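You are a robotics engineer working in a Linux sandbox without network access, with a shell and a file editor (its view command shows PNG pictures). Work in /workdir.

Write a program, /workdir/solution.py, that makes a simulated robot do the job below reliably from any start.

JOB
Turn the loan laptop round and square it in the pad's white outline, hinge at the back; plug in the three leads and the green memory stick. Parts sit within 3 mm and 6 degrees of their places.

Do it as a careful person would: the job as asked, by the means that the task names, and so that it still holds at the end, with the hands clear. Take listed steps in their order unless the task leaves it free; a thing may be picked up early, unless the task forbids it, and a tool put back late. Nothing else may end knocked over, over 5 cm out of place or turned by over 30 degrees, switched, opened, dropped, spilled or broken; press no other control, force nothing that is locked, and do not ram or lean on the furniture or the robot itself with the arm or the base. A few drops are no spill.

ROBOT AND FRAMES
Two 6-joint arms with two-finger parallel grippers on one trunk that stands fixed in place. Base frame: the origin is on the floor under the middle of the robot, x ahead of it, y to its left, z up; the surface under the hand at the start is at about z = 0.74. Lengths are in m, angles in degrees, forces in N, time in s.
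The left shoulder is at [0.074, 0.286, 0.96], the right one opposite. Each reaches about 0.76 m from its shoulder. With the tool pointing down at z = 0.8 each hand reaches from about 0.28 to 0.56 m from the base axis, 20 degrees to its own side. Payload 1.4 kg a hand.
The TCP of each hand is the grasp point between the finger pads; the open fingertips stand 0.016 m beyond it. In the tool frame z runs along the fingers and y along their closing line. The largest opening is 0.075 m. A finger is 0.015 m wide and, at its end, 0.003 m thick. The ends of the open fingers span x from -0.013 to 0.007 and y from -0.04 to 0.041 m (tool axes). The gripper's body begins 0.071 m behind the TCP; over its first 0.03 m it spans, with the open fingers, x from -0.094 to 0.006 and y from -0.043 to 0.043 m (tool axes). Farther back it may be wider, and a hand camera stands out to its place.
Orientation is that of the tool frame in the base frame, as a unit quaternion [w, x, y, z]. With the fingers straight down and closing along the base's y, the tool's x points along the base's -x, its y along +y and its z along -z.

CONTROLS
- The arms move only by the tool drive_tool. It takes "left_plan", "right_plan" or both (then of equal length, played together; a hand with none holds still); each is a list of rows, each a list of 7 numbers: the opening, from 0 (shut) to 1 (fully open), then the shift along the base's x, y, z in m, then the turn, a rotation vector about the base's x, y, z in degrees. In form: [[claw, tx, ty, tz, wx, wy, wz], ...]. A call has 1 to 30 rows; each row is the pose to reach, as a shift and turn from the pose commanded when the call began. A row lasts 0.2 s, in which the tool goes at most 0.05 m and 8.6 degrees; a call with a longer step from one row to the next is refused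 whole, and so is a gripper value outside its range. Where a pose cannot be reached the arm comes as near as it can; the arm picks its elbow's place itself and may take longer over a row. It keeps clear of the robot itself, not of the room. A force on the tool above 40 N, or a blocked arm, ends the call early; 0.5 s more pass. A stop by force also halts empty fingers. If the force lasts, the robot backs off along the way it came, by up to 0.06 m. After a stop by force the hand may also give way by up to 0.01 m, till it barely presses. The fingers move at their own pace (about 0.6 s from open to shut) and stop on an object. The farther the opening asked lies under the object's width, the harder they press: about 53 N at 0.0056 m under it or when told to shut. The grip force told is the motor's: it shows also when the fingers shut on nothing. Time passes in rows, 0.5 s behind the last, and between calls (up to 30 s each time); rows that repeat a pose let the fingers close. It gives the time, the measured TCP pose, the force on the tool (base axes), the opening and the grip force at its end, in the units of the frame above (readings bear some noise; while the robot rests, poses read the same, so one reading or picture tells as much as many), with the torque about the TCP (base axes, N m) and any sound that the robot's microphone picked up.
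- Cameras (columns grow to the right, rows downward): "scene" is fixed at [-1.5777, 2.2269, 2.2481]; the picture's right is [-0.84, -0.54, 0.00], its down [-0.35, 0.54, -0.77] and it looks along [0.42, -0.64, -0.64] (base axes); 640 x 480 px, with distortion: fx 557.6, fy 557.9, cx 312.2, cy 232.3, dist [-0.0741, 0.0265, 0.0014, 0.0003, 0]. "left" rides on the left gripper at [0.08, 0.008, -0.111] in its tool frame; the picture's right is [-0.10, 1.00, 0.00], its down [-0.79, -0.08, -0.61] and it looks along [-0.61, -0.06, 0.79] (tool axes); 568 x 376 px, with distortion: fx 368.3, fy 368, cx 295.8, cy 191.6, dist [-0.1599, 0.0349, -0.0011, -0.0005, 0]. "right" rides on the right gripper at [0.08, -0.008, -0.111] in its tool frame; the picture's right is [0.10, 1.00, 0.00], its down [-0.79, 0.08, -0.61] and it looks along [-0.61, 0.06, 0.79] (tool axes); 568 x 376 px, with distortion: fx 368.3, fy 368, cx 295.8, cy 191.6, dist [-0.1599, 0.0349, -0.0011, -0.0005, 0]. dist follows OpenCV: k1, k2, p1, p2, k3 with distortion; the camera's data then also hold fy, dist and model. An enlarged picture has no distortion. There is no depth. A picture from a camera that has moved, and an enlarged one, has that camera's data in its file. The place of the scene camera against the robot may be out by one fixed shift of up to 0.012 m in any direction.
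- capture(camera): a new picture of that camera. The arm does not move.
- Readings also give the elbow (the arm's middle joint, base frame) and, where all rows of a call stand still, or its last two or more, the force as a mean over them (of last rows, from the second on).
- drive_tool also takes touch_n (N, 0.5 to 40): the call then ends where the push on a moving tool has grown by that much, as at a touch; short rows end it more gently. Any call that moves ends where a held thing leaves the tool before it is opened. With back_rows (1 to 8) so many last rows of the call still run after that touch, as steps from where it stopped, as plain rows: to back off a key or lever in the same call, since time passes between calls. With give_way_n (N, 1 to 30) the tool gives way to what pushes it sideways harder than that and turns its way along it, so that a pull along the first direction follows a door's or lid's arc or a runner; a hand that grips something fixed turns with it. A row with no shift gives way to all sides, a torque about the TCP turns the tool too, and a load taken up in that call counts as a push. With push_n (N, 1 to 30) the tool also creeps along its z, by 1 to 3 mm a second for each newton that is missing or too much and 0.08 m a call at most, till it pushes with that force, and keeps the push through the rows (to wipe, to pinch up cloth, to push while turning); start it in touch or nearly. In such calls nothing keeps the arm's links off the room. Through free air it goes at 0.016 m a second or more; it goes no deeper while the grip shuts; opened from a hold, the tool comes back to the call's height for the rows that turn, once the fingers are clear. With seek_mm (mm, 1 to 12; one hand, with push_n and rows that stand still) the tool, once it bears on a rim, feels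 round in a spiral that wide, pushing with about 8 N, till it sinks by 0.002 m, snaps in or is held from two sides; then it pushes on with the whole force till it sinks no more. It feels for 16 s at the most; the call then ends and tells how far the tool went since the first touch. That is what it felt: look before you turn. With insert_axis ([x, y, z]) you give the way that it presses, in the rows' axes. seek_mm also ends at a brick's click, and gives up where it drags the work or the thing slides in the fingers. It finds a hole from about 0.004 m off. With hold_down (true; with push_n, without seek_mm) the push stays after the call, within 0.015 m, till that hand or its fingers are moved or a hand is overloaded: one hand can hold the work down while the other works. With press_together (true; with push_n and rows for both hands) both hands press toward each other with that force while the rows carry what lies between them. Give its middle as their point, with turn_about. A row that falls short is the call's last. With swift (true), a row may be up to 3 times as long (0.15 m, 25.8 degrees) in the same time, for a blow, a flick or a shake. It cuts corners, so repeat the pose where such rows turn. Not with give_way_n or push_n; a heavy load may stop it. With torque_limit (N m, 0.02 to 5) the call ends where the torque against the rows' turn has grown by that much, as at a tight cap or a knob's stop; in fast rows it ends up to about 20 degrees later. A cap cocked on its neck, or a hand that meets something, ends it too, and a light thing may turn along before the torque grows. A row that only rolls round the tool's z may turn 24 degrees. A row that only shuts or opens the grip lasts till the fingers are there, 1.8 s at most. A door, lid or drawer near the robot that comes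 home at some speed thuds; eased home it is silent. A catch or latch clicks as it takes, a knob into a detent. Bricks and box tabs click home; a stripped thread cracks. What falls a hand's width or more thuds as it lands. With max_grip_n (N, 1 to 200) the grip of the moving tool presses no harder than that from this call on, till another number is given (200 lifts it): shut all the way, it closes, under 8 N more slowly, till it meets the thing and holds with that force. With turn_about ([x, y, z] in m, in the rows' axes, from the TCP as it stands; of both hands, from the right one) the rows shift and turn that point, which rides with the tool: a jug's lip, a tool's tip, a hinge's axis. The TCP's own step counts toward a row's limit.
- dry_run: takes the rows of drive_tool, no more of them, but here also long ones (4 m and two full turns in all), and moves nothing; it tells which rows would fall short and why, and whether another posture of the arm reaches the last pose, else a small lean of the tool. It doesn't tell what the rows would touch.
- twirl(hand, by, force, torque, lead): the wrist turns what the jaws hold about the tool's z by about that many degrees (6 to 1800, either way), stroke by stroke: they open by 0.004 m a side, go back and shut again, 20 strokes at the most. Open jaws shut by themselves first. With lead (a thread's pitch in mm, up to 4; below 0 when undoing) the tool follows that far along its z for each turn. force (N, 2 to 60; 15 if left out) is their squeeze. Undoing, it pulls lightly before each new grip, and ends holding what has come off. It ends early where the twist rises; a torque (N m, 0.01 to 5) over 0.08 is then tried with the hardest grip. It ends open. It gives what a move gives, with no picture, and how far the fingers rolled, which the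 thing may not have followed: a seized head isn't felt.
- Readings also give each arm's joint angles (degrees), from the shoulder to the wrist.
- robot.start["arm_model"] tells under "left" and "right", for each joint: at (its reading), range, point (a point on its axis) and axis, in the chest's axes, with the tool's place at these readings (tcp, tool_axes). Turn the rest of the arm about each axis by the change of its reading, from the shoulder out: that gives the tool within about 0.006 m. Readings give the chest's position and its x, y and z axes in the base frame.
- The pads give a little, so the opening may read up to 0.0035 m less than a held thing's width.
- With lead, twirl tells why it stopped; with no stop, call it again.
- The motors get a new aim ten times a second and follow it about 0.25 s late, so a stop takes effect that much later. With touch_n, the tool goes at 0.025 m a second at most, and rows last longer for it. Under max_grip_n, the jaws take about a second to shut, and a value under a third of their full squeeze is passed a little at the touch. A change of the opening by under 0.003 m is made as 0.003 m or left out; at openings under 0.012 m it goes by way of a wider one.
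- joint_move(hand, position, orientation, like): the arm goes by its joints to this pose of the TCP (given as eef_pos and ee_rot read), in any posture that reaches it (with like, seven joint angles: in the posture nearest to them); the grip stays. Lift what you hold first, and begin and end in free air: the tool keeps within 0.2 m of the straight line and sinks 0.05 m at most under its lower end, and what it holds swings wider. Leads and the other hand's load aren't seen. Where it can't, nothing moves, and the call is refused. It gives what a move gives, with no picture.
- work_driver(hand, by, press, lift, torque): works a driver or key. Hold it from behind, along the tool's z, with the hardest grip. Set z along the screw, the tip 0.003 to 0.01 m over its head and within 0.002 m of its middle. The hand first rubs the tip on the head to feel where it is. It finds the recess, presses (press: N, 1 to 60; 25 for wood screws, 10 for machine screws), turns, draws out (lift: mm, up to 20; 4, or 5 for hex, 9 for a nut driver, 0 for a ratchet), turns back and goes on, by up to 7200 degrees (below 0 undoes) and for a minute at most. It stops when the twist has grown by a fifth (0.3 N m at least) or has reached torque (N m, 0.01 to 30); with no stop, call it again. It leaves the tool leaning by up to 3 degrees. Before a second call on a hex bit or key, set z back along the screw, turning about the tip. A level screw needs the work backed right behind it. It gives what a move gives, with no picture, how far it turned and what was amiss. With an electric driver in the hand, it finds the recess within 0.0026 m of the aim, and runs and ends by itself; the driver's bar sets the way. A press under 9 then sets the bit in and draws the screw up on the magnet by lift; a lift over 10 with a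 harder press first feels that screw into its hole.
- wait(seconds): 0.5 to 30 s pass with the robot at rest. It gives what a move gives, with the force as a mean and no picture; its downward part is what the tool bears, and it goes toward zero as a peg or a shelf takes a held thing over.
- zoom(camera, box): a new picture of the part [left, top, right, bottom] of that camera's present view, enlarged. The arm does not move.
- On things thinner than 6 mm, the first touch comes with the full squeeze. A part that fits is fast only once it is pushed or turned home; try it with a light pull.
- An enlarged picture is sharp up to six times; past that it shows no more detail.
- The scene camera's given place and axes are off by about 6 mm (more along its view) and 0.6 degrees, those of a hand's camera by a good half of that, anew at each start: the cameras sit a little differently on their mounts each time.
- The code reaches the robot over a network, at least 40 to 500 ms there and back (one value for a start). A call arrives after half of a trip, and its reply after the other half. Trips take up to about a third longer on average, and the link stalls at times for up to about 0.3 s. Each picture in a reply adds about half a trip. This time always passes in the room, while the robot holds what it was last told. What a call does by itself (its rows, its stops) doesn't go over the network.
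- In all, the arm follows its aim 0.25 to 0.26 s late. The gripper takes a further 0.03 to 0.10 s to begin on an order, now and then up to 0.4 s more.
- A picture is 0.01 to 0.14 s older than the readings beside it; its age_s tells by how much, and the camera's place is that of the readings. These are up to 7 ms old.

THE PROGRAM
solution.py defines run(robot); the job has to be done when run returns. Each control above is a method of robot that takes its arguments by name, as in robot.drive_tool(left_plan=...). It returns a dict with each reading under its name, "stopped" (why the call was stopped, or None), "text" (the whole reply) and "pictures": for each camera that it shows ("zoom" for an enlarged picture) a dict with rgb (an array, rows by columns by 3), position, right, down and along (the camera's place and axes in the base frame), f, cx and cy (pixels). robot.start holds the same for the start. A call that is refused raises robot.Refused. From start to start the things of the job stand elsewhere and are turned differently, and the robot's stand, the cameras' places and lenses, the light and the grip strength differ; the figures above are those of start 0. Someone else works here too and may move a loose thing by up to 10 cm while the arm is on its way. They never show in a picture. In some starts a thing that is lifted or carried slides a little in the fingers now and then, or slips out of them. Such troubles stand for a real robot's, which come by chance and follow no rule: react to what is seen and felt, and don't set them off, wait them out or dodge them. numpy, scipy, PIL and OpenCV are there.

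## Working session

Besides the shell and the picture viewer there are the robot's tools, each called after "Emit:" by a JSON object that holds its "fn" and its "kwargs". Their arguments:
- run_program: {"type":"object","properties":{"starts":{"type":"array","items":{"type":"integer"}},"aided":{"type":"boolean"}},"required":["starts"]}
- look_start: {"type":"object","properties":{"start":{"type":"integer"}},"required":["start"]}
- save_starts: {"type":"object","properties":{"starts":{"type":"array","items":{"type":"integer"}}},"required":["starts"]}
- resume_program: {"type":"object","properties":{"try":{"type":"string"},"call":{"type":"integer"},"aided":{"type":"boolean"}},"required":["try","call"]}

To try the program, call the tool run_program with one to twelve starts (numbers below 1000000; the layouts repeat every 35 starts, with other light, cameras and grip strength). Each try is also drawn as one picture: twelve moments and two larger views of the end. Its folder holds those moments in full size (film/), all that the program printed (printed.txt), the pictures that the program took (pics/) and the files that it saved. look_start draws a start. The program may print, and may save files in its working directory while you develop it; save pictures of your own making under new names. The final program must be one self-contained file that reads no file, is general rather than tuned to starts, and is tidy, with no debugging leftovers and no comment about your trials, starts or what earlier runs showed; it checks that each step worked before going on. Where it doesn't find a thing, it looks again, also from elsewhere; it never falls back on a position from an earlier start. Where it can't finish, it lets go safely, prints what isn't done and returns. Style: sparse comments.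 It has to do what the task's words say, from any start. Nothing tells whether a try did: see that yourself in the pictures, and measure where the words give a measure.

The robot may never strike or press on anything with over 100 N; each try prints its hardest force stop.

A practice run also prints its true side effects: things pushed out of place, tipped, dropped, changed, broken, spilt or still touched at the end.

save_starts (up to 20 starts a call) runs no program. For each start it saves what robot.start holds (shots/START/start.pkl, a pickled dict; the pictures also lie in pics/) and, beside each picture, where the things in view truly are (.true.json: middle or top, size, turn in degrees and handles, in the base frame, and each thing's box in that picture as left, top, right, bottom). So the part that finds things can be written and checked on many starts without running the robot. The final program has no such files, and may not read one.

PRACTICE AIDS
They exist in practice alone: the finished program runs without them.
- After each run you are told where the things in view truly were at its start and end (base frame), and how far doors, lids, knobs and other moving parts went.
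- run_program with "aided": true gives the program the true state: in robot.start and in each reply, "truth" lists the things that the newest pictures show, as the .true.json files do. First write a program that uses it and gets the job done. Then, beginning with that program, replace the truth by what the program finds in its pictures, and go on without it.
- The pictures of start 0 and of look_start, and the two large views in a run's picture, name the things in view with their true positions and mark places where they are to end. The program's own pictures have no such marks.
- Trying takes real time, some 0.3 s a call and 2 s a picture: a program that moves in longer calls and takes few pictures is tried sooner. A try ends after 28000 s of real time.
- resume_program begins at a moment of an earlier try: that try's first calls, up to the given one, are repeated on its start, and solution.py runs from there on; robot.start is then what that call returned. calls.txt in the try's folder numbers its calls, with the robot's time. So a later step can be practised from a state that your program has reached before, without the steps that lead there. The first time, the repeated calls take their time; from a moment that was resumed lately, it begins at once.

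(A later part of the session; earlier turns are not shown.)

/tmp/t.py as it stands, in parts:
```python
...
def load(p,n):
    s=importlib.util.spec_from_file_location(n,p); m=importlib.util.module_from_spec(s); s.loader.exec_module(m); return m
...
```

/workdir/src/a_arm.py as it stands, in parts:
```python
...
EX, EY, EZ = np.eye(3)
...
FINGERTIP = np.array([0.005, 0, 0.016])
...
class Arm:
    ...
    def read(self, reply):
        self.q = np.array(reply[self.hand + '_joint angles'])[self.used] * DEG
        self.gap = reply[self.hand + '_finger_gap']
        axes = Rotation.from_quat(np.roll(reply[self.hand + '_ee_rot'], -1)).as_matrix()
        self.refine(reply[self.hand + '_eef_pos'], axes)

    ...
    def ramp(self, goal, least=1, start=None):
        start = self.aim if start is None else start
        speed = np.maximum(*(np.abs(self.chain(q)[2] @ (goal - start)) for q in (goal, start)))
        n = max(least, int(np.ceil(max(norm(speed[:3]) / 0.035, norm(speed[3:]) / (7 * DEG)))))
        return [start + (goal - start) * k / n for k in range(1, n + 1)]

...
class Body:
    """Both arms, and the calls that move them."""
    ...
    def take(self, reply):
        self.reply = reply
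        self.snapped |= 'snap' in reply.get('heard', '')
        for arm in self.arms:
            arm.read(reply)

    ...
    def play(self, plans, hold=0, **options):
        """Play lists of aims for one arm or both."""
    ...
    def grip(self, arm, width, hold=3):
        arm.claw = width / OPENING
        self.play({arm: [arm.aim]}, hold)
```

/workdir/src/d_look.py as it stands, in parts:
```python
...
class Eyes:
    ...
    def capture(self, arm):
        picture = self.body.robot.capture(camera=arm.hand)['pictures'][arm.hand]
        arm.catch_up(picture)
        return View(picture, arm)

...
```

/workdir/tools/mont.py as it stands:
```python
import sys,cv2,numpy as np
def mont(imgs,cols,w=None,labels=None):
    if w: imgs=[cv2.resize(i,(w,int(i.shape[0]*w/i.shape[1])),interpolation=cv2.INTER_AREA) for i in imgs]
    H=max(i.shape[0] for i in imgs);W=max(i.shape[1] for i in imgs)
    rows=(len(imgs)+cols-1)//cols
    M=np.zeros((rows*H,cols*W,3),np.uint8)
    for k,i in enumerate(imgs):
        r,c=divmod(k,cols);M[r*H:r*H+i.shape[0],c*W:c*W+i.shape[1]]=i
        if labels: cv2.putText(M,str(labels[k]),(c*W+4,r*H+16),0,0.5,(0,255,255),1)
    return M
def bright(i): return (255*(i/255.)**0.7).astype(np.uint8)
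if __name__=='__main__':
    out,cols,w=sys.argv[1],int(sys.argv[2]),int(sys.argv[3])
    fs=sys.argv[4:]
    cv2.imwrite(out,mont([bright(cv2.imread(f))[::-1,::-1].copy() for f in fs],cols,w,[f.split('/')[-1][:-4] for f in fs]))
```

View /tmp/v.png

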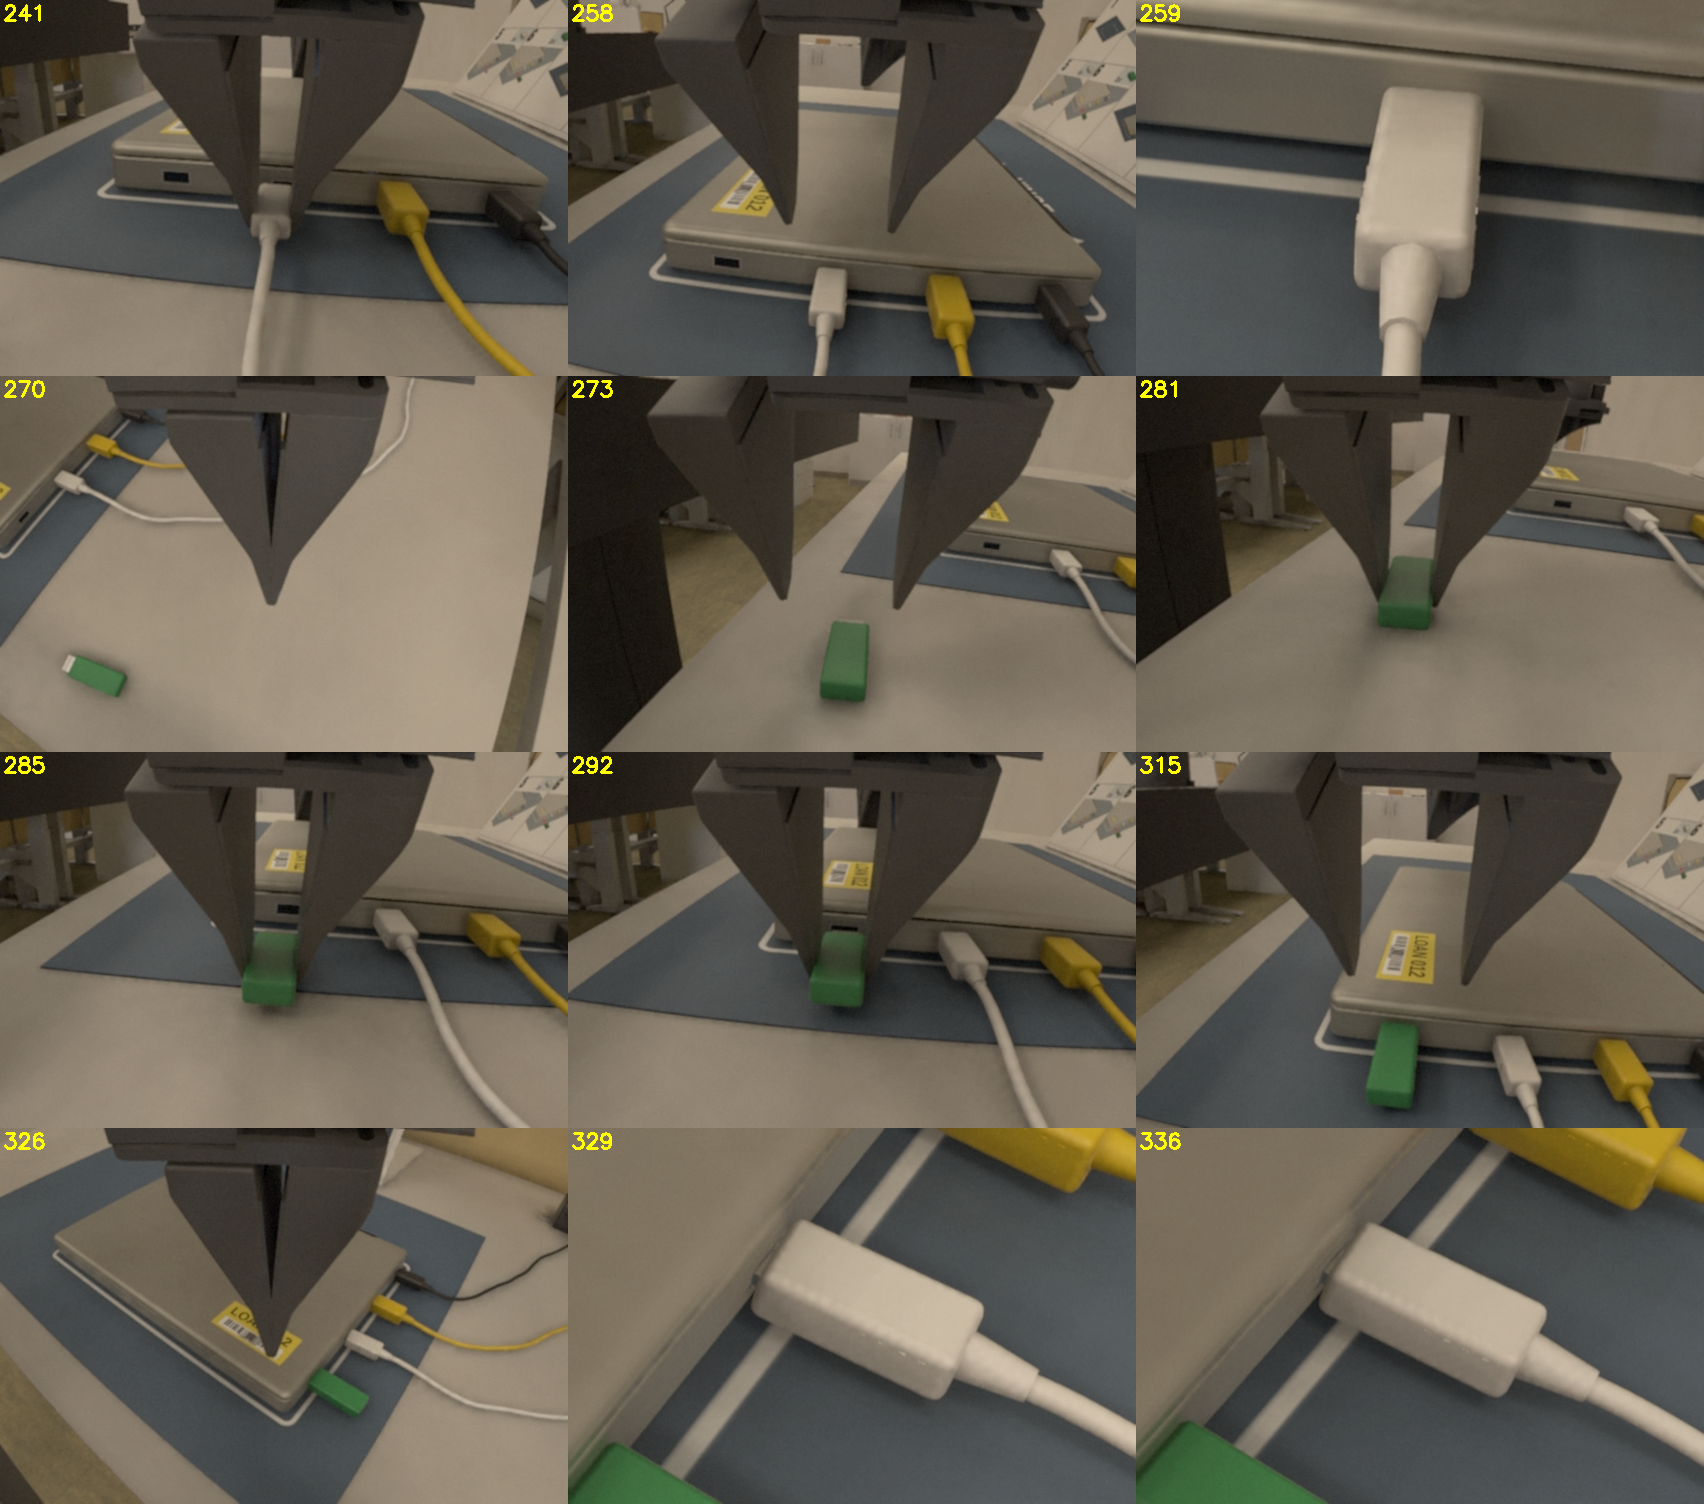

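```bash
cd /workdir && cp solution.py /tmp/sol_047.py && cat > solution.py <<'EOF'
def run(robot):
    s = robot.start
    print({k: s[k] for k in s if k in ('heard', 'right_wrist_force', 'left_wrist_force', 'right_eef_pos', 'clock')})
    r = robot.capture(camera='right')
    for t in r['truth']:
        if 'plug' in t['name'] or 'stick' in t['name'] or t['name'] == 'loan laptop':
            print({k: t[k] for k in t if k not in ('box',)})
EOF
sed -n 1,60p tools/lib.py; ls src; cat mk
```

```text
import glob,pickle,time,sys,json
for f in sorted(glob.glob('/workdir/src/[a-x]_*.py')): exec(compile(open(f).read(),f,'exec'))
from mont import mont,bright
np.set_printoptions(precision=1,suppress=True,linewidth=200)
class Fake:
    def __init__(s,start): s.start=start
def load_start(s): return Fake(pickle.load(open(f'/workdir/shots/{s}/start.pkl','rb')))
ORG={0:(.42,.145),3:(.42,.045),7:(.47,.245),10:(.37,.045),12:(.52,.045),15:(.47,.045),25:(.52,.145),26:(.32,.145),32:(.47,.195)}
for ks,o in(((1,2,5,9,14,30),(.37,.195)),((4,18,22,31),(.37,.145)),((6,8,24),(.37,.245)),((11,19),(.47,.095)),((13,27,29),(.47,.145)),((16,23),(.37,.095)),((17,33),(.42,.195)),((20,34),(.42,.145)),((21,28),(.42,.245))):
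    for k in ks: ORG[k]=o
def truelap(T,s=None):
    T={t['name']:t for t in T}; L=T['loan laptop']; l=T['loan laptop lid']
    h=np.array(l['pivot'])-np.array(L['centre']); a=np.degrees(np.arctan2(h[1],h[0]))
    y=L['yaw']+90; y=y+180*np.round((a-y)/180); o=(0,0) if s is None else ORG[s%35]
    return np.array([L['centre'][0]-o[0],L['centre'][1]-o[1],wrap(np.radians(y))])
def show(v,lap,z=1,rot=True):
    im=bright(v.rgb[:,:,::-1]); im[~v.free]=im[~v.free]//4*3
    im=cv2.resize(im,None,fx=z,fy=z,interpolation=cv2.INTER_CUBIC)
    P,hit,n,found,due,kind,group=match_marks(v,lap,3)
    W=P if lap is None else np.where(kind[:,None]>LINE,from_laptop(lap,P),P); uv=v.project(W); good=found&(np.abs(((uv-hit)*n).sum(1))<1.5)
    for u,g in zip(uv,good): cv2.circle(im,tuple(np.round(((u+0.5)*z-0.5)*16).astype(int)),14,(0,255,0) if g else (0,0,255),-1,cv2.LINE_AA,4)
    return im[::-1,::-1].copy() if rot else im
def replay(run,observe=True):
    log=pickle.load(open(glob.glob(f'/workdir/runs/{run}*')[0]+'/log.pkl','rb')); b=Body(Fake(log[0][2])); w=World(b); whole={}; n0=0
    if log[0][1]:
        s=pickle.load(open(log[0][1],'rb')); n=len(s['x']); w.x[:n]=s['x']; w.P[:n,:n]=s['P']; w.found=True; b.take(s['reply']); n0=s['n']
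        for a,(aim,claw,seen) in zip(b.arms,s['arms']): a.aim,a.claw,w.seen_at[a]=aim,claw,seen
    for i,(name,kw,r) in enumerate(log[1:],n0+1):
        if 'left_joint angles' in r: b.take(r)
        v=None
        if name in('capture','zoom'):
            a=b.left if kw['camera']=='left' else b.right; o=b.right if a is b.left else b.left
            if name=='capture':
                v=whole[a]=View(r['pictures'][a.hand],a); v.sound=v.placed=None; observe and w.observe(v,o)
            else: v=View(r['pictures']['zoom'],a,whole[a]); w.place_camera(v)
        yield i,name,kw,r,v,b,w
NAMES=('black power plug','yellow network plug','white screen plug','green memory stick')
def draw_part(im,v,part,pose,z=1,col=(0,0,255),o=(0,0)):
    p,R=pose; P=part.silhouette((v.p-p)@R)[0]; P=np.vstack([P,[0,part.half[1]+part.nose,0]])
    for u in v.project(p+P@R.T): cv2.circle(im,tuple(np.round(((u-o+0.5)*z-0.5)*16).astype(int)),14,col,-1,cv2.LINE_AA,4)
def crop_part(v,part,pose,size=280,half=0.032,label='',extra=None):
    c=v.project(pose[0]); h=half*v.f[0]/norm(pose[0]-v.p); z=size/2/h; o=c-h
    im=cv2.warpAffine(bright(v.rgb[:,:,::-1]),np.array([[z,0,(0.5-o[0])*z-0.5],[0,z,(0.5-o[1])*z-0.5]]),(size,size),flags=cv2.INTER_CUBIC)
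    if extra is not None: draw_part(im,v,part,extra,z,(255,200,0),o)
    draw_part(im,v,part,pose,z,(0,0,255),o); im=im[::-1,::-1].copy(); cv2.putText(im,label,(3,14),0,0.45,(0,255,255),1); return im
def true_part(t,part,s):
    c=np.array(t['centre'])-[*ORG[s%35],.741]; R=rz(t['yaw']*DEG); return c-R[:,1]*(part.nose-0.01*part.corded)/2,R
def cases(pat='*'):
    import os
    for f in sorted(glob.glob(f'/tmp/views/{pat}.pkl')):
        start,out=pickle.load(open(f,'rb')); b=Body(Fake(start))
        for o in out:
            def make(o=o):
                w=World(b); w.x,w.P,w.found=o['x'].copy(),o['P'].copy(),o['found']; w.sighted={a for a in b.arms if a.hand in o['sighted']}
                for a,q,g in zip(b.arms,o['q'],o['gap']): a.q,a.gap=q.copy(),g; w.seen_at[a]=o['seen'][a.hand]
                for p,(pose,home) in zip(w.parts,o['parts']): p.pose,p.home=pose,home
                a,other=(b.left,b.right) if o['hand']=='left' else (b.right,b.left)
                return w,View(o['pic'],a),other
            yield o,make
def grid(ims,n):
a_arm.py
b_view.py
b_wparts.py
c_world.py
d_look.py
e_push.py
f_plug.py
z_main.py
#!/bin/bash
cd /workdir; ./build src/z_main.py tools/dbg.py tools/full.py "$@"
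```

Emit:
{"fn": "resume_program", "kwargs": {"try": "048_start413", "call": 258, "aided": true}}

```text
start 413: the program ran to its end; ended at 396 s after 1 calls; force stops 0; side effects: loan stick is still touched; loan laptop lid is still touched; picture: runs/049_start413/film.png
truly, at the start (base frame, m): loan laptop middle [0.448, 0.441, 0.751], turned -65.0 degrees; black power plug middle [0.505, -0.078, 0.746], turned -6.0 degrees; yellow network plug middle [0.468, -0.054, 0.746], turned -4.0 degrees; white screen plug middle [0.405, -0.043, 0.745], turned 7.0 degrees; loan laptop lid middle [0.447, 0.44, 0.764], turned to -0.0 degrees (shut 0.0, open 110.0); white screen lead middle [0.546, -0.202, 0.743]; yellow network lead middle [0.588, -0.162, 0.743]
truly, at the end (base frame, m): loan laptop middle [0.42, 0.245, 0.751], turned -90.0 degrees; black power plug middle [0.502, 0.068, 0.752], turned 2.0 degrees; yellow network plug middle [0.449, 0.07, 0.752], turned 1.0 degrees; white screen plug middle [0.399, 0.066, 0.751], turned 5.0 degrees; green memory stick middle [0.344, 0.058, 0.752], turned 0.0 degrees; loan laptop lid middle [0.419, 0.245, 0.764], turned to -0.0 degrees (shut 0.0, open 110.0); white screen lead middle [0.537, -0.129, 0.743]; yellow network lead middle [0.579, -0.08, 0.744]; black power lead middle [0.621, -0.033, 0.745]; loan desk leaflet middle [0.775, 0.39, 0.873], turned -90.0 degrees
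truly, parts that move: loan laptop lid turns from 0 (shut) to 110 (open) degrees: -0 at the start, -0 to -0 on the way, -0 at the end
{'clock': 395.4, 'left_wrist_force': [2.6, 1.9, -1.6], 'right_eef_pos': [0.3513, 0.0494, 0.7641], 'right_wrist_force': [-1.3, -2.8, 2.3]}
{'name': 'loan laptop', 'centre': [0.42, 0.245, 0.751], 'size': [0.323, 0.221, 0.019], 'yaw': -90.0, 'tilt': 0, 'foot_top_z': [0.741, 0.76]}
{'name': 'black power plug', 'centre': [0.502, 0.068, 0.752], 'size': [0.013, 0.013, 0.05], 'yaw': 2.0, 'tilt': 90, 'foot_top_z': [0.745, 0.759]}
{'name': 'yellow network plug', 'centre': [0.449, 0.07, 0.752], 'size': [0.015, 0.012, 0.053], 'yaw': 1.0, 'tilt': 90, 'foot_top_z': [0.746, 0.758]}
{'name': 'white screen plug', 'centre': [0.399, 0.066, 0.751], 'size': [0.014, 0.01, 0.046], 'yaw': 5.0, 'tilt': 92, 'foot_top_z': [0.746, 0.757]}
{'name': 'green memory stick', 'centre': [0.344, 0.058, 0.752], 'size': [0.018, 0.01, 0.053], 'yaw': 0.0, 'tilt': 90, 'foot_top_z': [0.747, 0.757]}
```

Emit:
{"fn": "resume_program", "kwargs": {"try": "048_start413", "call": 215, "aided": true}}

```text
start 413: the program ran to its end; ended at 338 s after 1 calls; force stops 0; side effects: loan screen is still touched; loan laptop lid is still touched; picture: runs/050_start413/film.png
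truly, at the start (base frame, m): loan laptop middle [0.448, 0.441, 0.751], turned -65.0 degrees; black power plug middle [0.505, -0.078, 0.746], turned -6.0 degrees; yellow network plug middle [0.468, -0.054, 0.746], turned -4.0 degrees; white screen plug middle [0.405, -0.043, 0.745], turned 7.0 degrees; loan laptop lid middle [0.447, 0.44, 0.764], turned to -0.0 degrees (shut 0.0, open 110.0); white screen lead middle [0.546, -0.202, 0.743]; yellow network lead middle [0.588, -0.162, 0.743]
truly, at the end (base frame, m): loan laptop middle [0.42, 0.245, 0.751], turned -90.0 degrees; black power plug middle [0.501, 0.068, 0.752], turned 1.0 degrees; yellow network plug middle [0.449, 0.07, 0.752], turned 1.0 degrees; white screen plug middle [0.397, 0.066, 0.752], turned 0.0 degrees; loan laptop lid middle [0.419, 0.245, 0.764], turned to -0.0 degrees (shut 0.0, open 110.0); yellow network lead middle [0.579, -0.08, 0.744]; white screen lead middle [0.536, -0.129, 0.744]; black power lead middle [0.621, -0.033, 0.745]; loan desk leaflet middle [0.775, 0.39, 0.873], turned -90.0 degrees
truly, parts that move: loan laptop lid turns from 0 (shut) to 110 (open) degrees: -0 at the start, -0 to -0 on the way, -0 at the end
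{'clock': 337.6, 'left_wrist_force': [-0.8, 5.9, 2.7], 'right_eef_pos': [0.4034, 0.0639, 0.7648], 'right_wrist_force': [-2.3, -11.2, 0.8], 'heard': 'snap'}
{'name': 'loan laptop', 'centre': [0.42, 0.245, 0.751], 'size': [0.323, 0.221, 0.019], 'yaw': -90.0, 'tilt': 0, 'foot_top_z': [0.741, 0.76]}
{'name': 'black power plug', 'centre': [0.501, 0.068, 0.752], 'size': [0.013, 0.013, 0.05], 'yaw': 1.0, 'tilt': 90, 'foot_top_z': [0.745, 0.759]}
{'name': 'yellow network plug', 'centre': [0.449, 0.07, 0.752], 'size': [0.015, 0.012, 0.053], 'yaw': 1.0, 'tilt': 90, 'foot_top_z': [0.746, 0.758]}
{'name': 'white screen plug', 'centre': [0.397, 0.066, 0.752], 'size': [0.014, 0.01, 0.046], 'yaw': 0.0, 'tilt': 90, 'foot_top_z': [0.747, 0.757]}
```

Emit:
{"fn": "resume_program", "kwargs": {"try": "048_start413", "call": 218, "aided": true}}

```text
start 413: the program ran to its end; ended at 343 s after 1 calls; force stops 0; side effects: loan laptop lid is still touched; picture: runs/051_start413/film.png
truly, at the start (base frame, m): loan laptop middle [0.448, 0.441, 0.751], turned -65.0 degrees; black power plug middle [0.505, -0.078, 0.746], turned -6.0 degrees; yellow network plug middle [0.468, -0.054, 0.746], turned -4.0 degrees; white screen plug middle [0.405, -0.043, 0.745], turned 7.0 degrees; loan laptop lid middle [0.447, 0.44, 0.764], turned to -0.0 degrees (shut 0.0, open 110.0); white screen lead middle [0.546, -0.202, 0.743]; yellow network lead middle [0.588, -0.162, 0.743]
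truly, at the end (base frame, m): loan laptop middle [0.42, 0.245, 0.751], turned -90.0 degrees; black power plug middle [0.501, 0.068, 0.752], turned 1.0 degrees; yellow network plug middle [0.449, 0.07, 0.752], turned 1.0 degrees; white screen plug middle [0.397, 0.066, 0.752], turned 1.0 degrees; loan laptop lid middle [0.419, 0.245, 0.764], turned to -0.0 degrees (shut 0.0, open 110.0); yellow network lead middle [0.579, -0.08, 0.744]; white screen lead middle [0.536, -0.129, 0.744]; black power lead middle [0.621, -0.033, 0.745]; loan desk leaflet middle [0.775, 0.39, 0.873], turned -90.0 degrees
truly, parts that move: loan laptop lid turns from 0 (shut) to 110 (open) degrees: -0 at the start, -0 to -0 on the way, -0 at the end
{'clock': 342.8, 'left_wrist_force': [0.1, 0.6, 1.4], 'right_eef_pos': [0.4035, 0.0607, 0.764], 'right_wrist_force': [1.0, 0.4, 0.3]}
{'name': 'loan laptop', 'centre': [0.42, 0.245, 0.751], 'size': [0.323, 0.221, 0.019], 'yaw': -90.0, 'tilt': 0, 'foot_top_z': [0.741, 0.76]}
{'name': 'black power plug', 'centre': [0.501, 0.068, 0.752], 'size': [0.013, 0.013, 0.05], 'yaw': 1.0, 'tilt': 90, 'foot_top_z': [0.745, 0.759]}
{'name': 'yellow network plug', 'centre': [0.449, 0.07, 0.752], 'size': [0.015, 0.012, 0.053], 'yaw': 1.0, 'tilt': 90, 'foot_top_z': [0.746, 0.758]}
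{'name': 'white screen plug', 'centre': [0.397, 0.066, 0.752], 'size': [0.014, 0.01, 0.046], 'yaw': 1.0, 'tilt': 90, 'foot_top_z': [0.747, 0.757]}
```

Emit:
{"fn": "resume_program", "kwargs": {"try": "048_start413", "call": 222, "aided": true}}

```text
start 413: the program ran to its end; ended at 348 s after 1 calls; force stops 0; side effects: none; picture: runs/052_start413/film.png
truly, at the start (base frame, m): loan laptop middle [0.448, 0.441, 0.751], turned -65.0 degrees; black power plug middle [0.505, -0.078, 0.746], turned -6.0 degrees; yellow network plug middle [0.468, -0.054, 0.746], turned -4.0 degrees; white screen plug middle [0.405, -0.043, 0.745], turned 7.0 degrees; loan laptop lid middle [0.447, 0.44, 0.764], turned to -0.0 degrees (shut 0.0, open 110.0); white screen lead middle [0.546, -0.202, 0.743]; yellow network lead middle [0.588, -0.162, 0.743]
truly, at the end (base frame, m): loan laptop middle [0.42, 0.245, 0.751], turned -90.0 degrees; black power plug middle [0.501, 0.068, 0.752], turned 1.0 degrees; yellow network plug middle [0.449, 0.07, 0.752], turned 1.0 degrees; white screen plug middle [0.397, 0.066, 0.752], turned 1.0 degrees; loan laptop lid middle [0.419, 0.245, 0.764], turned to -0.0 degrees (shut 0.0, open 110.0); yellow network lead middle [0.579, -0.08, 0.744]; white screen lead middle [0.536, -0.129, 0.744]; black power lead middle [0.621, -0.033, 0.745]; loan desk leaflet middle [0.775, 0.39, 0.873], turned -90.0 degrees
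truly, parts that move: loan laptop lid turns from 0 (shut) to 110 (open) degrees: -0 at the start, -0 to -0 on the way, -0 at the end
{'clock': 346.9, 'left_wrist_force': [0.0, 0.0, -1.1], 'right_eef_pos': [0.4068, 0.0626, 0.8056], 'right_wrist_force': [0.6, 0.0, -1.6]}
{'name': 'loan laptop', 'centre': [0.42, 0.245, 0.751], 'size': [0.323, 0.221, 0.019], 'yaw': -90.0, 'tilt': 0, 'foot_top_z': [0.741, 0.76]}
{'name': 'black power plug', 'centre': [0.501, 0.068, 0.752], 'size': [0.013, 0.013, 0.05], 'yaw': 1.0, 'tilt': 90, 'foot_top_z': [0.745, 0.759]}
{'name': 'yellow network plug', 'centre': [0.449, 0.07, 0.752], 'size': [0.015, 0.012, 0.053], 'yaw': 1.0, 'tilt': 90, 'foot_top_z': [0.746, 0.758]}
{'name': 'white screen plug', 'centre': [0.397, 0.066, 0.752], 'size': [0.014, 0.01, 0.046], 'yaw': 1.0, 'tilt': 91, 'foot_top_z': [0.746, 0.757]}
```

Emit:
{"fn": "resume_program", "kwargs": {"try": "048_start413", "call": 232, "aided": true}}

```text
start 413: the program ran to its end; ended at 362 s after 1 calls; force stops 0; side effects: loan laptop lid is still touched; picture: runs/053_start413/film.png
truly, at the start (base frame, m): loan laptop middle [0.448, 0.441, 0.751], turned -65.0 degrees; black power plug middle [0.505, -0.078, 0.746], turned -6.0 degrees; yellow network plug middle [0.468, -0.054, 0.746], turned -4.0 degrees; white screen plug middle [0.405, -0.043, 0.745], turned 7.0 degrees; loan laptop lid middle [0.447, 0.44, 0.764], turned to -0.0 degrees (shut 0.0, open 110.0); white screen lead middle [0.546, -0.202, 0.743]; yellow network lead middle [0.588, -0.162, 0.743]
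truly, at the end (base frame, m): loan laptop middle [0.42, 0.245, 0.751], turned -90.0 degrees; black power plug middle [0.501, 0.068, 0.752], turned 1.0 degrees; yellow network plug middle [0.449, 0.07, 0.752], turned 1.0 degrees; white screen plug middle [0.398, 0.066, 0.752], turned 2.0 degrees; green memory stick middle [0.266, -0.069, 0.745], turned 9.0 degrees; loan laptop lid middle [0.419, 0.245, 0.764], turned to -0.0 degrees (shut 0.0, open 110.0); white screen lead middle [0.536, -0.129, 0.743]; yellow network lead middle [0.579, -0.08, 0.744]; black power lead middle [0.621, -0.033, 0.745]; loan desk leaflet middle [0.775, 0.39, 0.873], turned -90.0 degrees
truly, parts that move: loan laptop lid turns from 0 (shut) to 110 (open) degrees: -0 at the start, -0 to -0 on the way, -0 at the end
{'clock': 361.2, 'left_wrist_force': [2.2, 2.3, -1.9], 'right_eef_pos': [0.3469, -0.1899, 0.9071], 'right_wrist_force': [2.0, 0.7, -0.3]}
{'name': 'loan laptop', 'centre': [0.42, 0.245, 0.751], 'size': [0.323, 0.221, 0.019], 'yaw': -90.0, 'tilt': 0, 'foot_top_z': [0.741, 0.76]}
{'name': 'black power plug', 'centre': [0.501, 0.068, 0.752], 'size': [0.013, 0.013, 0.05], 'yaw': 1.0, 'tilt': 90, 'foot_top_z': [0.745, 0.759]}
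{'name': 'yellow network plug', 'centre': [0.449, 0.07, 0.752], 'size': [0.015, 0.012, 0.053], 'yaw': 1.0, 'tilt': 90, 'foot_top_z': [0.746, 0.758]}
{'name': 'white screen plug', 'centre': [0.398, 0.066, 0.752], 'size': [0.014, 0.01, 0.046], 'yaw': 2.0, 'tilt': 91, 'foot_top_z': [0.746, 0.757]}
{'name': 'green memory stick', 'centre': [0.266, -0.069, 0.745], 'size': [0.018, 0.01, 0.053], 'yaw': 9.0, 'tilt': 90, 'foot_top_z': [0.74, 0.75]}
```

```bash
cd /workdir && cat > solution.py <<'EOF'
def run(robot):
    s = robot.start
    print(s['text'][:1500])
    r = robot.capture(camera='right')
    for t in r['truth']:
        if 'white screen plug' in t['name']:
            print({k: t[k] for k in t if k not in ('box',)})
EOF
cat tools/dbg.py | head -120; cat tools/full.py | head -80
```

```text
import pickle, time, os
np.set_printoptions(precision=1, suppress=True, linewidth=200)
LOG = []
class Spy:
    def __init__(s, robot): s._r = robot; s.start = robot.start; s.Refused = robot.Refused; s.n = 0; s.truth = {}; s.w = None; LOG.append(('start', None, robot.start))
    def __getattr__(s, name):
        if name.startswith('__'): raise AttributeError(name)
        def call(**kw):
            r = getattr(s._r, name)(**kw); s.n += 1
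            for t in r.get('truth') or []: s.truth[t['name']] = t
            LOG.append((name, kw, r)); return r
        return call
def trace(*a):
    with open('trace.txt', 'a') as f: print(*a, file=f)
def dump(): pickle.dump(LOG, open('log.pkl', 'wb'))
def mm(v): return np.round(np.asarray(v)*1000, 1)
def snap(robot, name, b, w, **extra):
    pickle.dump(dict(start=robot.start, n=robot.n, truth=robot.truth, x=w.x, P=w.P, reply=b.reply, extra=extra, parts=[(p.pose, p.grasp, p.home) for p in w.parts], sighted=[a.hand for a in w.sighted],
                     arms=[(a.aim, a.claw, w.seen_at[a]) for a in b.arms]), open(f'snap_{name}.pkl', 'wb'))
    trace('SNAP', name, robot.n)
def restore(robot, path):
    s = pickle.load(open(path, 'rb')); robot.start = s['start']; robot.n = s['n']; robot.truth = s['truth']
    b = Body(robot); w = World(b); e = Eyes(b, w); w.x[:len(s['x'])] = s['x']; w.P[:len(s['x']), :len(s['x'])] = s['P']; w.found = True; b.take(s['reply'])
    for a, (aim, claw, seen) in zip(b.arms, s['arms']): a.aim, a.claw, w.seen_at[a] = aim, claw, seen
    for p, st in zip(w.parts, s.get('parts', [])): p.pose, p.grasp, p.home = st
    w.sighted = {a for a in b.arms if a.hand in s.get('sighted', [])}
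    LOG[0] = ('start', path, s['start'])
    return b, w, e, s['extra']
def origin(w): return np.r_[np.round((w.x[:2]-[0.02, 0.045])/0.05)*0.05+[0.02, 0.045], 0.741]
def lapt(robot, w):
    t = robot.truth.get('loan laptop')
    return (mm(t['centre'][:2]-origin(w)[:2]), t['yaw']+90) if t else None
def run(robot):
    robot = Spy(robot)
    try: go(robot)
    finally: dump(); save_fits()

NAMES = ('black power plug', 'yellow network plug', 'white screen plug', 'green memory stick')
def draw_part(im,v,part,pose,z=1,col=(0,0,255),o=(0,0)):
    p,R=pose; P=part.silhouette((v.p-p)@R)[0]; P=np.vstack([P,[0,part.half[1]+part.nose,0]])
    for u in v.project(p+P@R.T): cv2.circle(im,tuple(np.round(((u-o+0.5)*z-0.5)*16).astype(int)),20,col,-1,cv2.LINE_AA,4)
FITS = []
def trace_fits(robot):
    fit = Part.fit
    def f(s, view, pose, sigma, *a, **k):
        r = fit(s, view, pose, sigma, *a, **k)
        if not view.dist.any():
            im = (255*(view.rgb[:, :, ::-1]/255.)**0.7).astype(np.uint8).copy(); draw_part(im, view, s, pose, col=(255, 200, 0)); draw_part(im, view, s, r[0])
            for u in [view.project(from_laptop(view.laptop, s.port))]: cv2.drawMarker(im, tuple(int(k) for k in u), (0, 255, 0), 0, 14)
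            d = mm((r[0][0]-pose[0])@pose[1]); im = im[::-1, ::-1].copy(); cv2.putText(im, f'{robot.n} {r[1]:.2f} {d}', (3, 18), 0, 0.6, (0, 255, 255), 2); FITS.append(im)
            trace('     fit', robot.n, s.colour, round(r[1], 2), d, rvec(pose[1].T@r[0][1])/DEG)
        return r
    Part.fit = f
def save_fits():
    for k in range(0, len(FITS), 20):
        ims = [cv2.resize(i, (426, 282), interpolation=cv2.INTER_AREA) for i in FITS[k:k+20]]; ims += [ims[0]*0]*(-len(ims) % 4)
        cv2.imwrite(f'fits{k//20}.png', np.vstack([np.hstack(ims[i:i+4]) for i in range(0, len(ims), 4)]))
def tru(robot, w, part):
    t = robot.truth.get(NAMES[w.parts.index(part)])
    if not t: return None
    c = np.array(t['centre'])-origin(w); R = rz(t['yaw']*DEG)
    return mm(c-R[:, 1]*(part.nose-0.01*part.corded)/2), t['yaw'], t.get('tilt')
def sounds(b): return [v for k, v in b.reply.items() if 'sound' in k or 'heard' in k] + [l for l in b.reply['text'].split('\n') if 'click' in l or 'thud' in l]
def go(robot, job=None):
    job = job or Job(robot); w, b, g = job.world, job.body, job.plugger; f = g.fetcher; A = b.right; trace_fits(robot)
    def wrap_(obj, name, before=None, after=None):
        fn = getattr(obj, name)
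        def call(*a, **k):
            before and before(*a, **k)
            r = fn(*a, **k)
            after and after(r, *a, **k)
            return r
        setattr(obj, name, call)
    def P(*a): trace(robot.n, *a)
    def lap(): return f'lap {mm(w.laptop[:2])} {w.laptop[2]/DEG:.1f} true {lapt(robot, w)}'
    st = dict(presses=[], strokes=0, picks=0, scans=0)
    def count(k): st[k] += 1
    wrap_(job.pusher, 'stroke', None, lambda r, arm, k, l: (count('strokes'), P('stroke', arm.hand, k, mm(l), r)))
    wrap_(job.eyes, 'look', None, lambda v, arm: P('  look', arm.hand, int(v.sound), int(v.placed), len(v.ports), lap()))
    wrap_(job.eyes, 'look_over', None, lambda r, *a: (count('scans'), P('scan', mm(r[0].p), round(float(a[1] @ r[1] / a[1].sum()), 2))))
    def plug0(part): P('=====', part.name); snap(robot, f'plug_{part.colour}_{job.tries[part]}', b, w)
    wrap_(g, 'plug', plug0)
    wrap_(f, 'hover', None, lambda r, part, pose: P('hover', mm(pose[0]), r and (mm(r[0]), round(yaw_of(r[1])/DEG)), tru(robot, w, part), f.grip and (round(f.grip.tilt/DEG), round(f.grip.roll/DEG), f.grip.by_ends)))
    wrap_(f, 'take', None, lambda r, part, pose: (count('picks'), P('take', r, A.gap, mm(w.tip(A)), 'miss', mm(w.tip(A) - f.grip.at(pose)[0]))))
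    wrap_(f, 'gauge', None, lambda r, part: P('gauged', mm(f.source[0]), tru(robot, w, part)))
    def held(v, part):
        P('   held', mm(part.pose[0]), tru(robot, w, part), 'nose', mm(g.nose(part)))
        if -0.04 < g.nose(part)[1] < -0.02 and STUDY:
            pose = f.held(part); z = job.eyes.close_up(v, pose[0], 0.028); PAIRS.append((robot.n, part.colour, z.p, z.R, pose))
            part.fit(z, pose, np.array([0.0001, 0.003, 0.003, 4 * DEG, 0.1 * DEG, 0.1 * DEG]), (0.004, 0.002, 0.001, 0.0006), True)
    wrap_(f, 'look', None, held)
    def slid0(part, v): st['g'] = part.grasp
    wrap_(f, 'follow_slide', slid0, lambda r, part, v: part.grasp is not st['g'] and (st['presses'].append('SLIDE'), P('SLIDE', mm(part.grasp[0] - st['g'][0]))))
    wrap_(f, 'creep', None, lambda r, q, *a: [P('     creep', mm(g.nose(p)), mm(g.bearing(p))) for p in w.parts if p.grasp])
    wrap_(g, 'line_up', None, lambda r, part, aside: P('lined', mm(aside), mm(g.nose(part)), 'twist', round(part.twist/DEG), 'q', A.q/DEG))
    wrap_(g, 'squeeze', None, lambda r, q, part, F, **k: (F and st.update(F=F), P('   F', F, mm(g.nose(part)), np.array(b.reply['right_wrist_force']), np.array(b.reply['left_wrist_force']), sounds(b))))
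    wrap_(g, 'press', None, lambda r, part, aside, **k: (st['presses'].append(f"{'' if A in w.sighted else 'UNSIGHTED'}{part.colour[0]}{st['F']}{'+' if b.snapped else '-'}"), P('PRESS', part.colour, 'IN' if b.snapped else 'MISS', mm(r), mm(g.nose(part)))))
    wrap_(g, 'seen_home', None, lambda r, part, v: P('seen_home', part.colour, r, tru(robot, w, part)))
    wrap_(b, 'take', None, lambda r, reply: (reply.get('heard') not in (None, 'snap') or reply.get('stopped')) and P('!!!', reply.get('heard'), reply.get('stopped')))
    wrap_(g, 'free_hands', lambda: P('TROUBLE'))
    job.run(); pickle.dump(PAIRS, open('pairs.pkl', 'wb'))
    print('END', lap(), [int(p.home) for p in w.parts], round(b.reply['clock']), 's', robot.n, 'calls', ' '.join(st['presses']), 'strokes', st['strokes'], 'picks', st['picks'], 'scans', st['scans'])
STUDY = False; PAIRS = []
def resumed(robot, path):
    s = pickle.load(open(path, 'rb')); robot.start = s['start']; robot.n = s['n']; robot.truth = s['truth']
    job = Job(robot); b, w = job.body, job.world; w.x[:] = s['x']; w.P[:] = s['P']; w.found = job.begun = True; b.take(s['reply'])
    for a, (aim, claw, seen) in zip(b.arms, s['arms']): a.aim, a.claw, w.seen_at[a] = aim, claw, seen
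    for p, st in zip(w.parts, s['parts']): p.pose, p.grasp, p.home = st
    w.sighted = {a for a in b.arms if a.hand in s['sighted']}
    LOG[0] = ('start', path, s['start'])
    square = job.square
    def first(within): job.square = square
    job.square = first
    return job
```

Emit:
{"fn": "resume_program", "kwargs": {"try": "048_start413", "call": 216, "aided": true}}

```text
start 413: the program ran to its end; ended at 340 s after 1 calls; force stops 0; side effects: loan screen is still touched; loan laptop lid is still touched; picture: runs/054_start413/film.png
truly, at the start (base frame, m): loan laptop middle [0.448, 0.441, 0.751], turned -65.0 degrees; black power plug middle [0.505, -0.078, 0.746], turned -6.0 degrees; yellow network plug middle [0.468, -0.054, 0.746], turned -4.0 degrees; white screen plug middle [0.405, -0.043, 0.745], turned 7.0 degrees; loan laptop lid middle [0.447, 0.44, 0.764], turned to -0.0 degrees (shut 0.0, open 110.0); white screen lead middle [0.546, -0.202, 0.743]; yellow network lead middle [0.588, -0.162, 0.743]
truly, at the end (base frame, m): loan laptop middle [0.42, 0.245, 0.751], turned -90.0 degrees; black power plug middle [0.501, 0.068, 0.752], turned 1.0 degrees; yellow network plug middle [0.449, 0.07, 0.752], turned 1.0 degrees; white screen plug middle [0.397, 0.066, 0.752], turned 0.0 degrees; loan laptop lid middle [0.419, 0.245, 0.764], turned to -0.0 degrees (shut 0.0, open 110.0); yellow network lead middle [0.579, -0.08, 0.744]; white screen lead middle [0.536, -0.129, 0.744]; black power lead middle [0.621, -0.033, 0.745]; loan desk leaflet middle [0.775, 0.39, 0.873], turned -90.0 degrees
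truly, parts that move: loan laptop lid turns from 0 (shut) to 110 (open) degrees: -0 at the start, -0 to -0 on the way, -0 at the end
clock: 339.8
left_eef_pos: [0.3983, 0.4141, 0.7633]
left_ee_rot: [0.01, -0.136, 0.986, 0.095]
left_wrist_force: [0.1, 0.9, 1.7]
left_mean force: [0.08, 1.24, 2.07]
left_torque: [0.0, 0.0, -0.01]
left_finger_gap: 0.0
left_gripper_force: 38.4
left_joint angles: [-13.8, 40.9, 0.0, 101.4, 35.4, 100.7, 1.6]
left_elbow: [0.2469, 0.346, 1.1599]
right_eef_pos: [0.4033, 0.061, 0.7641]
right_ee_rot: [-0.173, 0.711, -0.662, -0.166]
right_wrist_force: [1.2, 0.0, 0.4]
right_mean force: [0.89, -0.18, -0.14]
right_torque: [0.0, 0.0, 0.03]
right_finger_gap: 0.013
right_gripper_force: 50.0
right_joint angles: [43.4, 51.1, 0.0, 82.3, 27.0, 70.0, -47.2]
right_elbow: [0.2241, -0.1448, 1.126]
left joints allow a turn about the tool's z of: [120.0, -120.0]
right joints allow a turn about the tool's z of: [170.0, -70.0]
chest position: [0.0, 0.0001, 0.96]
chest axes: [[1.0, 0.0, 0.0], [0.0, 1.0, 0.0], [0.0, 0.0, 1.0]]
{'name': 'white screen plug', 'centre': [0.397, 0.066, 0.752], 'size': [0.014, 0.01, 0.046], 'yaw': 0.0, 'tilt': 90, 'foot_top_z': [0.747, 0.757]}
```

Emit:
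{"fn": "resume_program", "kwargs": {"try": "048_start413", "call": 217, "aided": true}}

```text
start 413: the program ran to its end; ended at 342 s after 1 calls; force stops 0; side effects: loan screen is still touched; loan laptop lid is still touched; picture: runs/055_start413/film.png
truly, at the start (base frame, m): loan laptop middle [0.448, 0.441, 0.751], turned -65.0 degrees; black power plug middle [0.505, -0.078, 0.746], turned -6.0 degrees; yellow network plug middle [0.468, -0.054, 0.746], turned -4.0 degrees; white screen plug middle [0.405, -0.043, 0.745], turned 7.0 degrees; loan laptop lid middle [0.447, 0.44, 0.764], turned to -0.0 degrees (shut 0.0, open 110.0); white screen lead middle [0.546, -0.202, 0.743]; yellow network lead middle [0.588, -0.162, 0.743]
truly, at the end (base frame, m): loan laptop middle [0.42, 0.245, 0.751], turned -90.0 degrees; black power plug middle [0.501, 0.068, 0.752], turned 1.0 degrees; yellow network plug middle [0.449, 0.07, 0.752], turned 1.0 degrees; white screen plug middle [0.397, 0.066, 0.752], turned 0.0 degrees; loan laptop lid middle [0.419, 0.245, 0.764], turned to -0.0 degrees (shut 0.0, open 110.0); yellow network lead middle [0.579, -0.08, 0.744]; white screen lead middle [0.536, -0.129, 0.744]; black power lead middle [0.621, -0.033, 0.745]; loan desk leaflet middle [0.775, 0.39, 0.873], turned -90.0 degrees
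truly, parts that move: loan laptop lid turns from 0 (shut) to 110 (open) degrees: -0 at the start, -0 to -0 on the way, -0 at the end
clock: 341.0
left_eef_pos: [0.3983, 0.4141, 0.7633]
left_ee_rot: [0.01, -0.136, 0.986, 0.095]
left_wrist_force: [0.2, 0.7, 1.6]
left_torque: [0.03, 0.01, 0.02]
left_finger_gap: 0.0
left_gripper_force: 38.6
left_joint angles: [-13.8, 40.9, 0.0, 101.4, 35.4, 100.7, 1.6]
left_elbow: [0.2471, 0.3459, 1.1599]
right_eef_pos: [0.4035, 0.0607, 0.7639]
right_ee_rot: [-0.173, 0.71, -0.662, -0.166]
right_wrist_force: [0.9, 0.6, 0.8]
right_torque: [0.04, 0.0, 0.02]
right_finger_gap: 0.013
right_gripper_force: 50.3
right_joint angles: [43.3, 51.1, 0.0, 82.3, 27.1, 70.0, -47.2]
right_elbow: [0.224, -0.1451, 1.126]
right joints allow a turn about the tool's z of: [170.0, -70.0]
chest position: [0.0, 0.0001, 0.96]
chest axes: [[1.0, 0.0, 0.0], [0.0, 1.0, 0.0], [0.0, 0.0, 1.0]]
{'name': 'white screen plug', 'centre': [0.397, 0.066, 0.752], 'size': [0.014, 0.01, 0.046], 'yaw': 0.0, 'tilt': 90, 'foot_top_z': [0.747, 0.757]}
```

Emit:
{"fn": "save_starts", "kwargs": {"starts": [413]}}

```text
shots/413: start.pkl, pics/000_scene.true.json, pics/000_right.true.json, pics/000_left.true.json
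```

```bash
cd /workdir && cat > /tmp/x1.py <<'EOF'

import pickle
np.set_printoptions(precision=2, suppress=True, linewidth=200)
class W:
    def __init__(s, r): s._r = r; s.start = pickle.load(open('/workdir/shots/413/start.pkl', 'rb'))
    def __getattr__(s, n): return getattr(s._r, n)
def run(robot):
    b = Body(W(robot)); b.take(robot.start); A, L = b.right, b.left
    for a in b.arms: a.aim, a.claw = a.q.copy(), 0.0
    L.aim = L.q + L.load(1.5 * (-EY - 0.4 * EZ), L.q, FINGERTIP - 0.017 * EZ); braced = L.q.copy()
    def tell(tag):
        t = [t for t in b.reply.get('truth', []) if t['name'] == 'white screen plug']
        print(tag, b.reply.get('heard'), b.reply['right_eef_pos'], b.reply['right_wrist_force'], [(k['centre'], k['yaw'], k['tilt']) for k in t])
    def squeeze(F, rows=3):
        b.play({A: A.ramp(A.q + A.load(F * EY, A.q, FINGERTIP - 0.005 * EZ), rows),
                L: L.ramp(braced + L.load(max(F - 2, 1.5) * (-EY - 0.4 * EZ), braced, FINGERTIP - 0.017 * EZ), rows)}, hold=2)
        tell(F)
    robot.capture(camera='right')
    for F in (4, 8, 12, 16): squeeze(F)
    squeeze(0, 5)
    b.play({A: [A.q]}, hold=1); b.grip(A, 0.036); tell('open')
    for _ in range(3):
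        b.take(robot.wait(seconds=20)); tell('wait')
EOF
./build /tmp/x1.py
```

```text
(no output)
```

Emit:
{"fn": "resume_program", "kwargs": {"try": "048_start413", "call": 217, "aided": true}}

```text
start 413: the program ran to its end; ended at 417 s after 11 calls; force stops 0; side effects: loan laptop lid is still touched; picture: runs/057_start413/film.png
truly, at the start (base frame, m): loan laptop middle [0.448, 0.441, 0.751], turned -65.0 degrees; black power plug middle [0.505, -0.078, 0.746], turned -6.0 degrees; yellow network plug middle [0.468, -0.054, 0.746], turned -4.0 degrees; white screen plug middle [0.405, -0.043, 0.745], turned 7.0 degrees; loan laptop lid middle [0.447, 0.44, 0.764], turned to -0.0 degrees (shut 0.0, open 110.0); white screen lead middle [0.546, -0.202, 0.743]; yellow network lead middle [0.588, -0.162, 0.743]
truly, at the end (base frame, m): loan laptop middle [0.42, 0.245, 0.751], turned -90.0 degrees; black power plug middle [0.502, 0.068, 0.752], turned 2.0 degrees; yellow network plug middle [0.449, 0.07, 0.752], turned 1.0 degrees; white screen plug middle [0.397, 0.067, 0.752], turned 0.0 degrees; loan laptop lid middle [0.419, 0.245, 0.764], turned to -0.0 degrees (shut 0.0, open 110.0); yellow network lead middle [0.579, -0.08, 0.744]; white screen lead middle [0.536, -0.128, 0.744]; black power lead middle [0.621, -0.033, 0.745]; loan desk leaflet middle [0.775, 0.39, 0.873], turned -90.0 degrees
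truly, parts that move: loan laptop lid turns from 0 (shut) to 110 (open) degrees: -0 at the start, -0 to -0 on the way, -0 at the end
4 None [0.4033, 0.0621, 0.7646] [1.4, -2.9, -0.4] [([0.397, 0.066, 0.752], 0.0, 90)]
8 None [0.4035, 0.0635, 0.7649] [1.5, -5.8, -0.5] [([0.397, 0.066, 0.752], 0.0, 90)]
12 None [0.4039, 0.0657, 0.7655] [2.2, -8.9, -4.9] [([0.397, 0.067, 0.752], 0.0, 90)]
16 None [0.4041, 0.0672, 0.7662] [1.0, -14.1, -3.7] [([0.397, 0.067, 0.752], 0.0, 90)]
0 None [0.4035, 0.0622, 0.764] [0.9, -0.2, -1.8] [([0.397, 0.067, 0.752], 0.0, 90)]
open None [0.4038, 0.0618, 0.7639] [0.9, -1.4, 0.3] [([0.397, 0.067, 0.752], 0.0, 90)]
wait None [0.4038, 0.0618, 0.7639] [-0.7, -0.6, -0.2] [([0.397, 0.067, 0.752], 0.0, 91)]
wait None [0.4038, 0.0618, 0.7639] [-0.1, -0.6, 0.9] [([0.397, 0.067, 0.752], 0.0, 91)]
wait None [0.4038, 0.0618, 0.7639] [0.2, -0.9, -0.3] [([0.397, 0.067, 0.752], 0.0, 91)]
```

```bash
cd /workdir && cat > /tmp/x1.py <<'EOF'

import pickle
np.set_printoptions(precision=2, suppress=True, linewidth=200)
class W:
    def __init__(s, r): s._r = r; s.start = pickle.load(open('/workdir/shots/413/start.pkl', 'rb'))
    def __getattr__(s, n): return getattr(s._r, n)
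def run(robot):
    b = Body(W(robot)); b.take(robot.start); A, L = b.right, b.left
    for a in b.arms: a.aim, a.claw = a.q.copy(), 0.0
    L.aim = L.q + L.load(1.5 * (-EY - 0.4 * EZ), L.q, FINGERTIP - 0.017 * EZ); braced = L.q.copy()
    def tell(tag):
        t = min([t for t in b.reply.get('truth', []) if 'plug' in t['name'] or 'stick' in t['name']], key=lambda t: abs(t['centre'][0] - b.reply['right_eef_pos'][0]))
        l = [t for t in b.reply.get('truth', []) if t['name'] == 'loan laptop'][0]
        print(tag, b.reply.get('heard'), b.reply['right_eef_pos'], b.reply['right_mean force'], t['name'][:5], t['centre'], t['yaw'], t['tilt'], l['centre'][1])
    def squeeze(F, rows=3):
        b.play({A: A.ramp(A.q + A.load(F * EY, A.q, FINGERTIP - 0.005 * EZ), rows),
                L: L.ramp(braced + L.load(max(F - 2, 1.5) * (-EY - 0.4 * EZ), braced, FINGERTIP - 0.017 * EZ), rows)}, hold=2)
        tell(F)
    robot.capture(camera='right')
    for F in eval(open('/workdir/tools/forces.txt').read()): squeeze(F, 3 if F else 5)
EOF
echo "(-2,-4,-5,-6,-7,-8,-10)" > tools/forces.txt; ./build /tmp/x1.py; sed -n 95,130p runs/048_start413/calls.txt | tr '\n' ';'
```

```text
95 169.5 s drive_tool;96 170.9 s drive_tool;97 172.4 s drive_tool;98 172.7 s capture;99 174.3 s drive_tool;100 175.8 s drive_tool;101 177.3 s drive_tool;102 178.7 s drive_tool;103 180.5 s drive_tool;104 182.4 s drive_tool;105 184.2 s drive_tool;106 186.1 s drive_tool;107 187.9 s drive_tool;108 189.7 s drive_tool;109 191.5 s drive_tool;110 193.8 s drive_tool;111 195.0 s drive_tool;112 196.8 s drive_tool;113 198.6 s drive_tool;114 200.2 s drive_tool;115 200.5 s capture;116 201.1 s zoom;117 201.8 s dry_run;118 204.3 s drive_tool;119 205.8 s drive_tool;120 206.8 s joint_move;121 207.2 s capture;122 207.8 s zoom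;123 209.6 s drive_tool;124 210.7 s joint_move;125 210.9 s capture;126 212.8 s drive_tool;127 214.8 s drive_tool;128 215.4 s dry_run;129 218.5 s drive_tool;130 219.8 s drive_tool;
```

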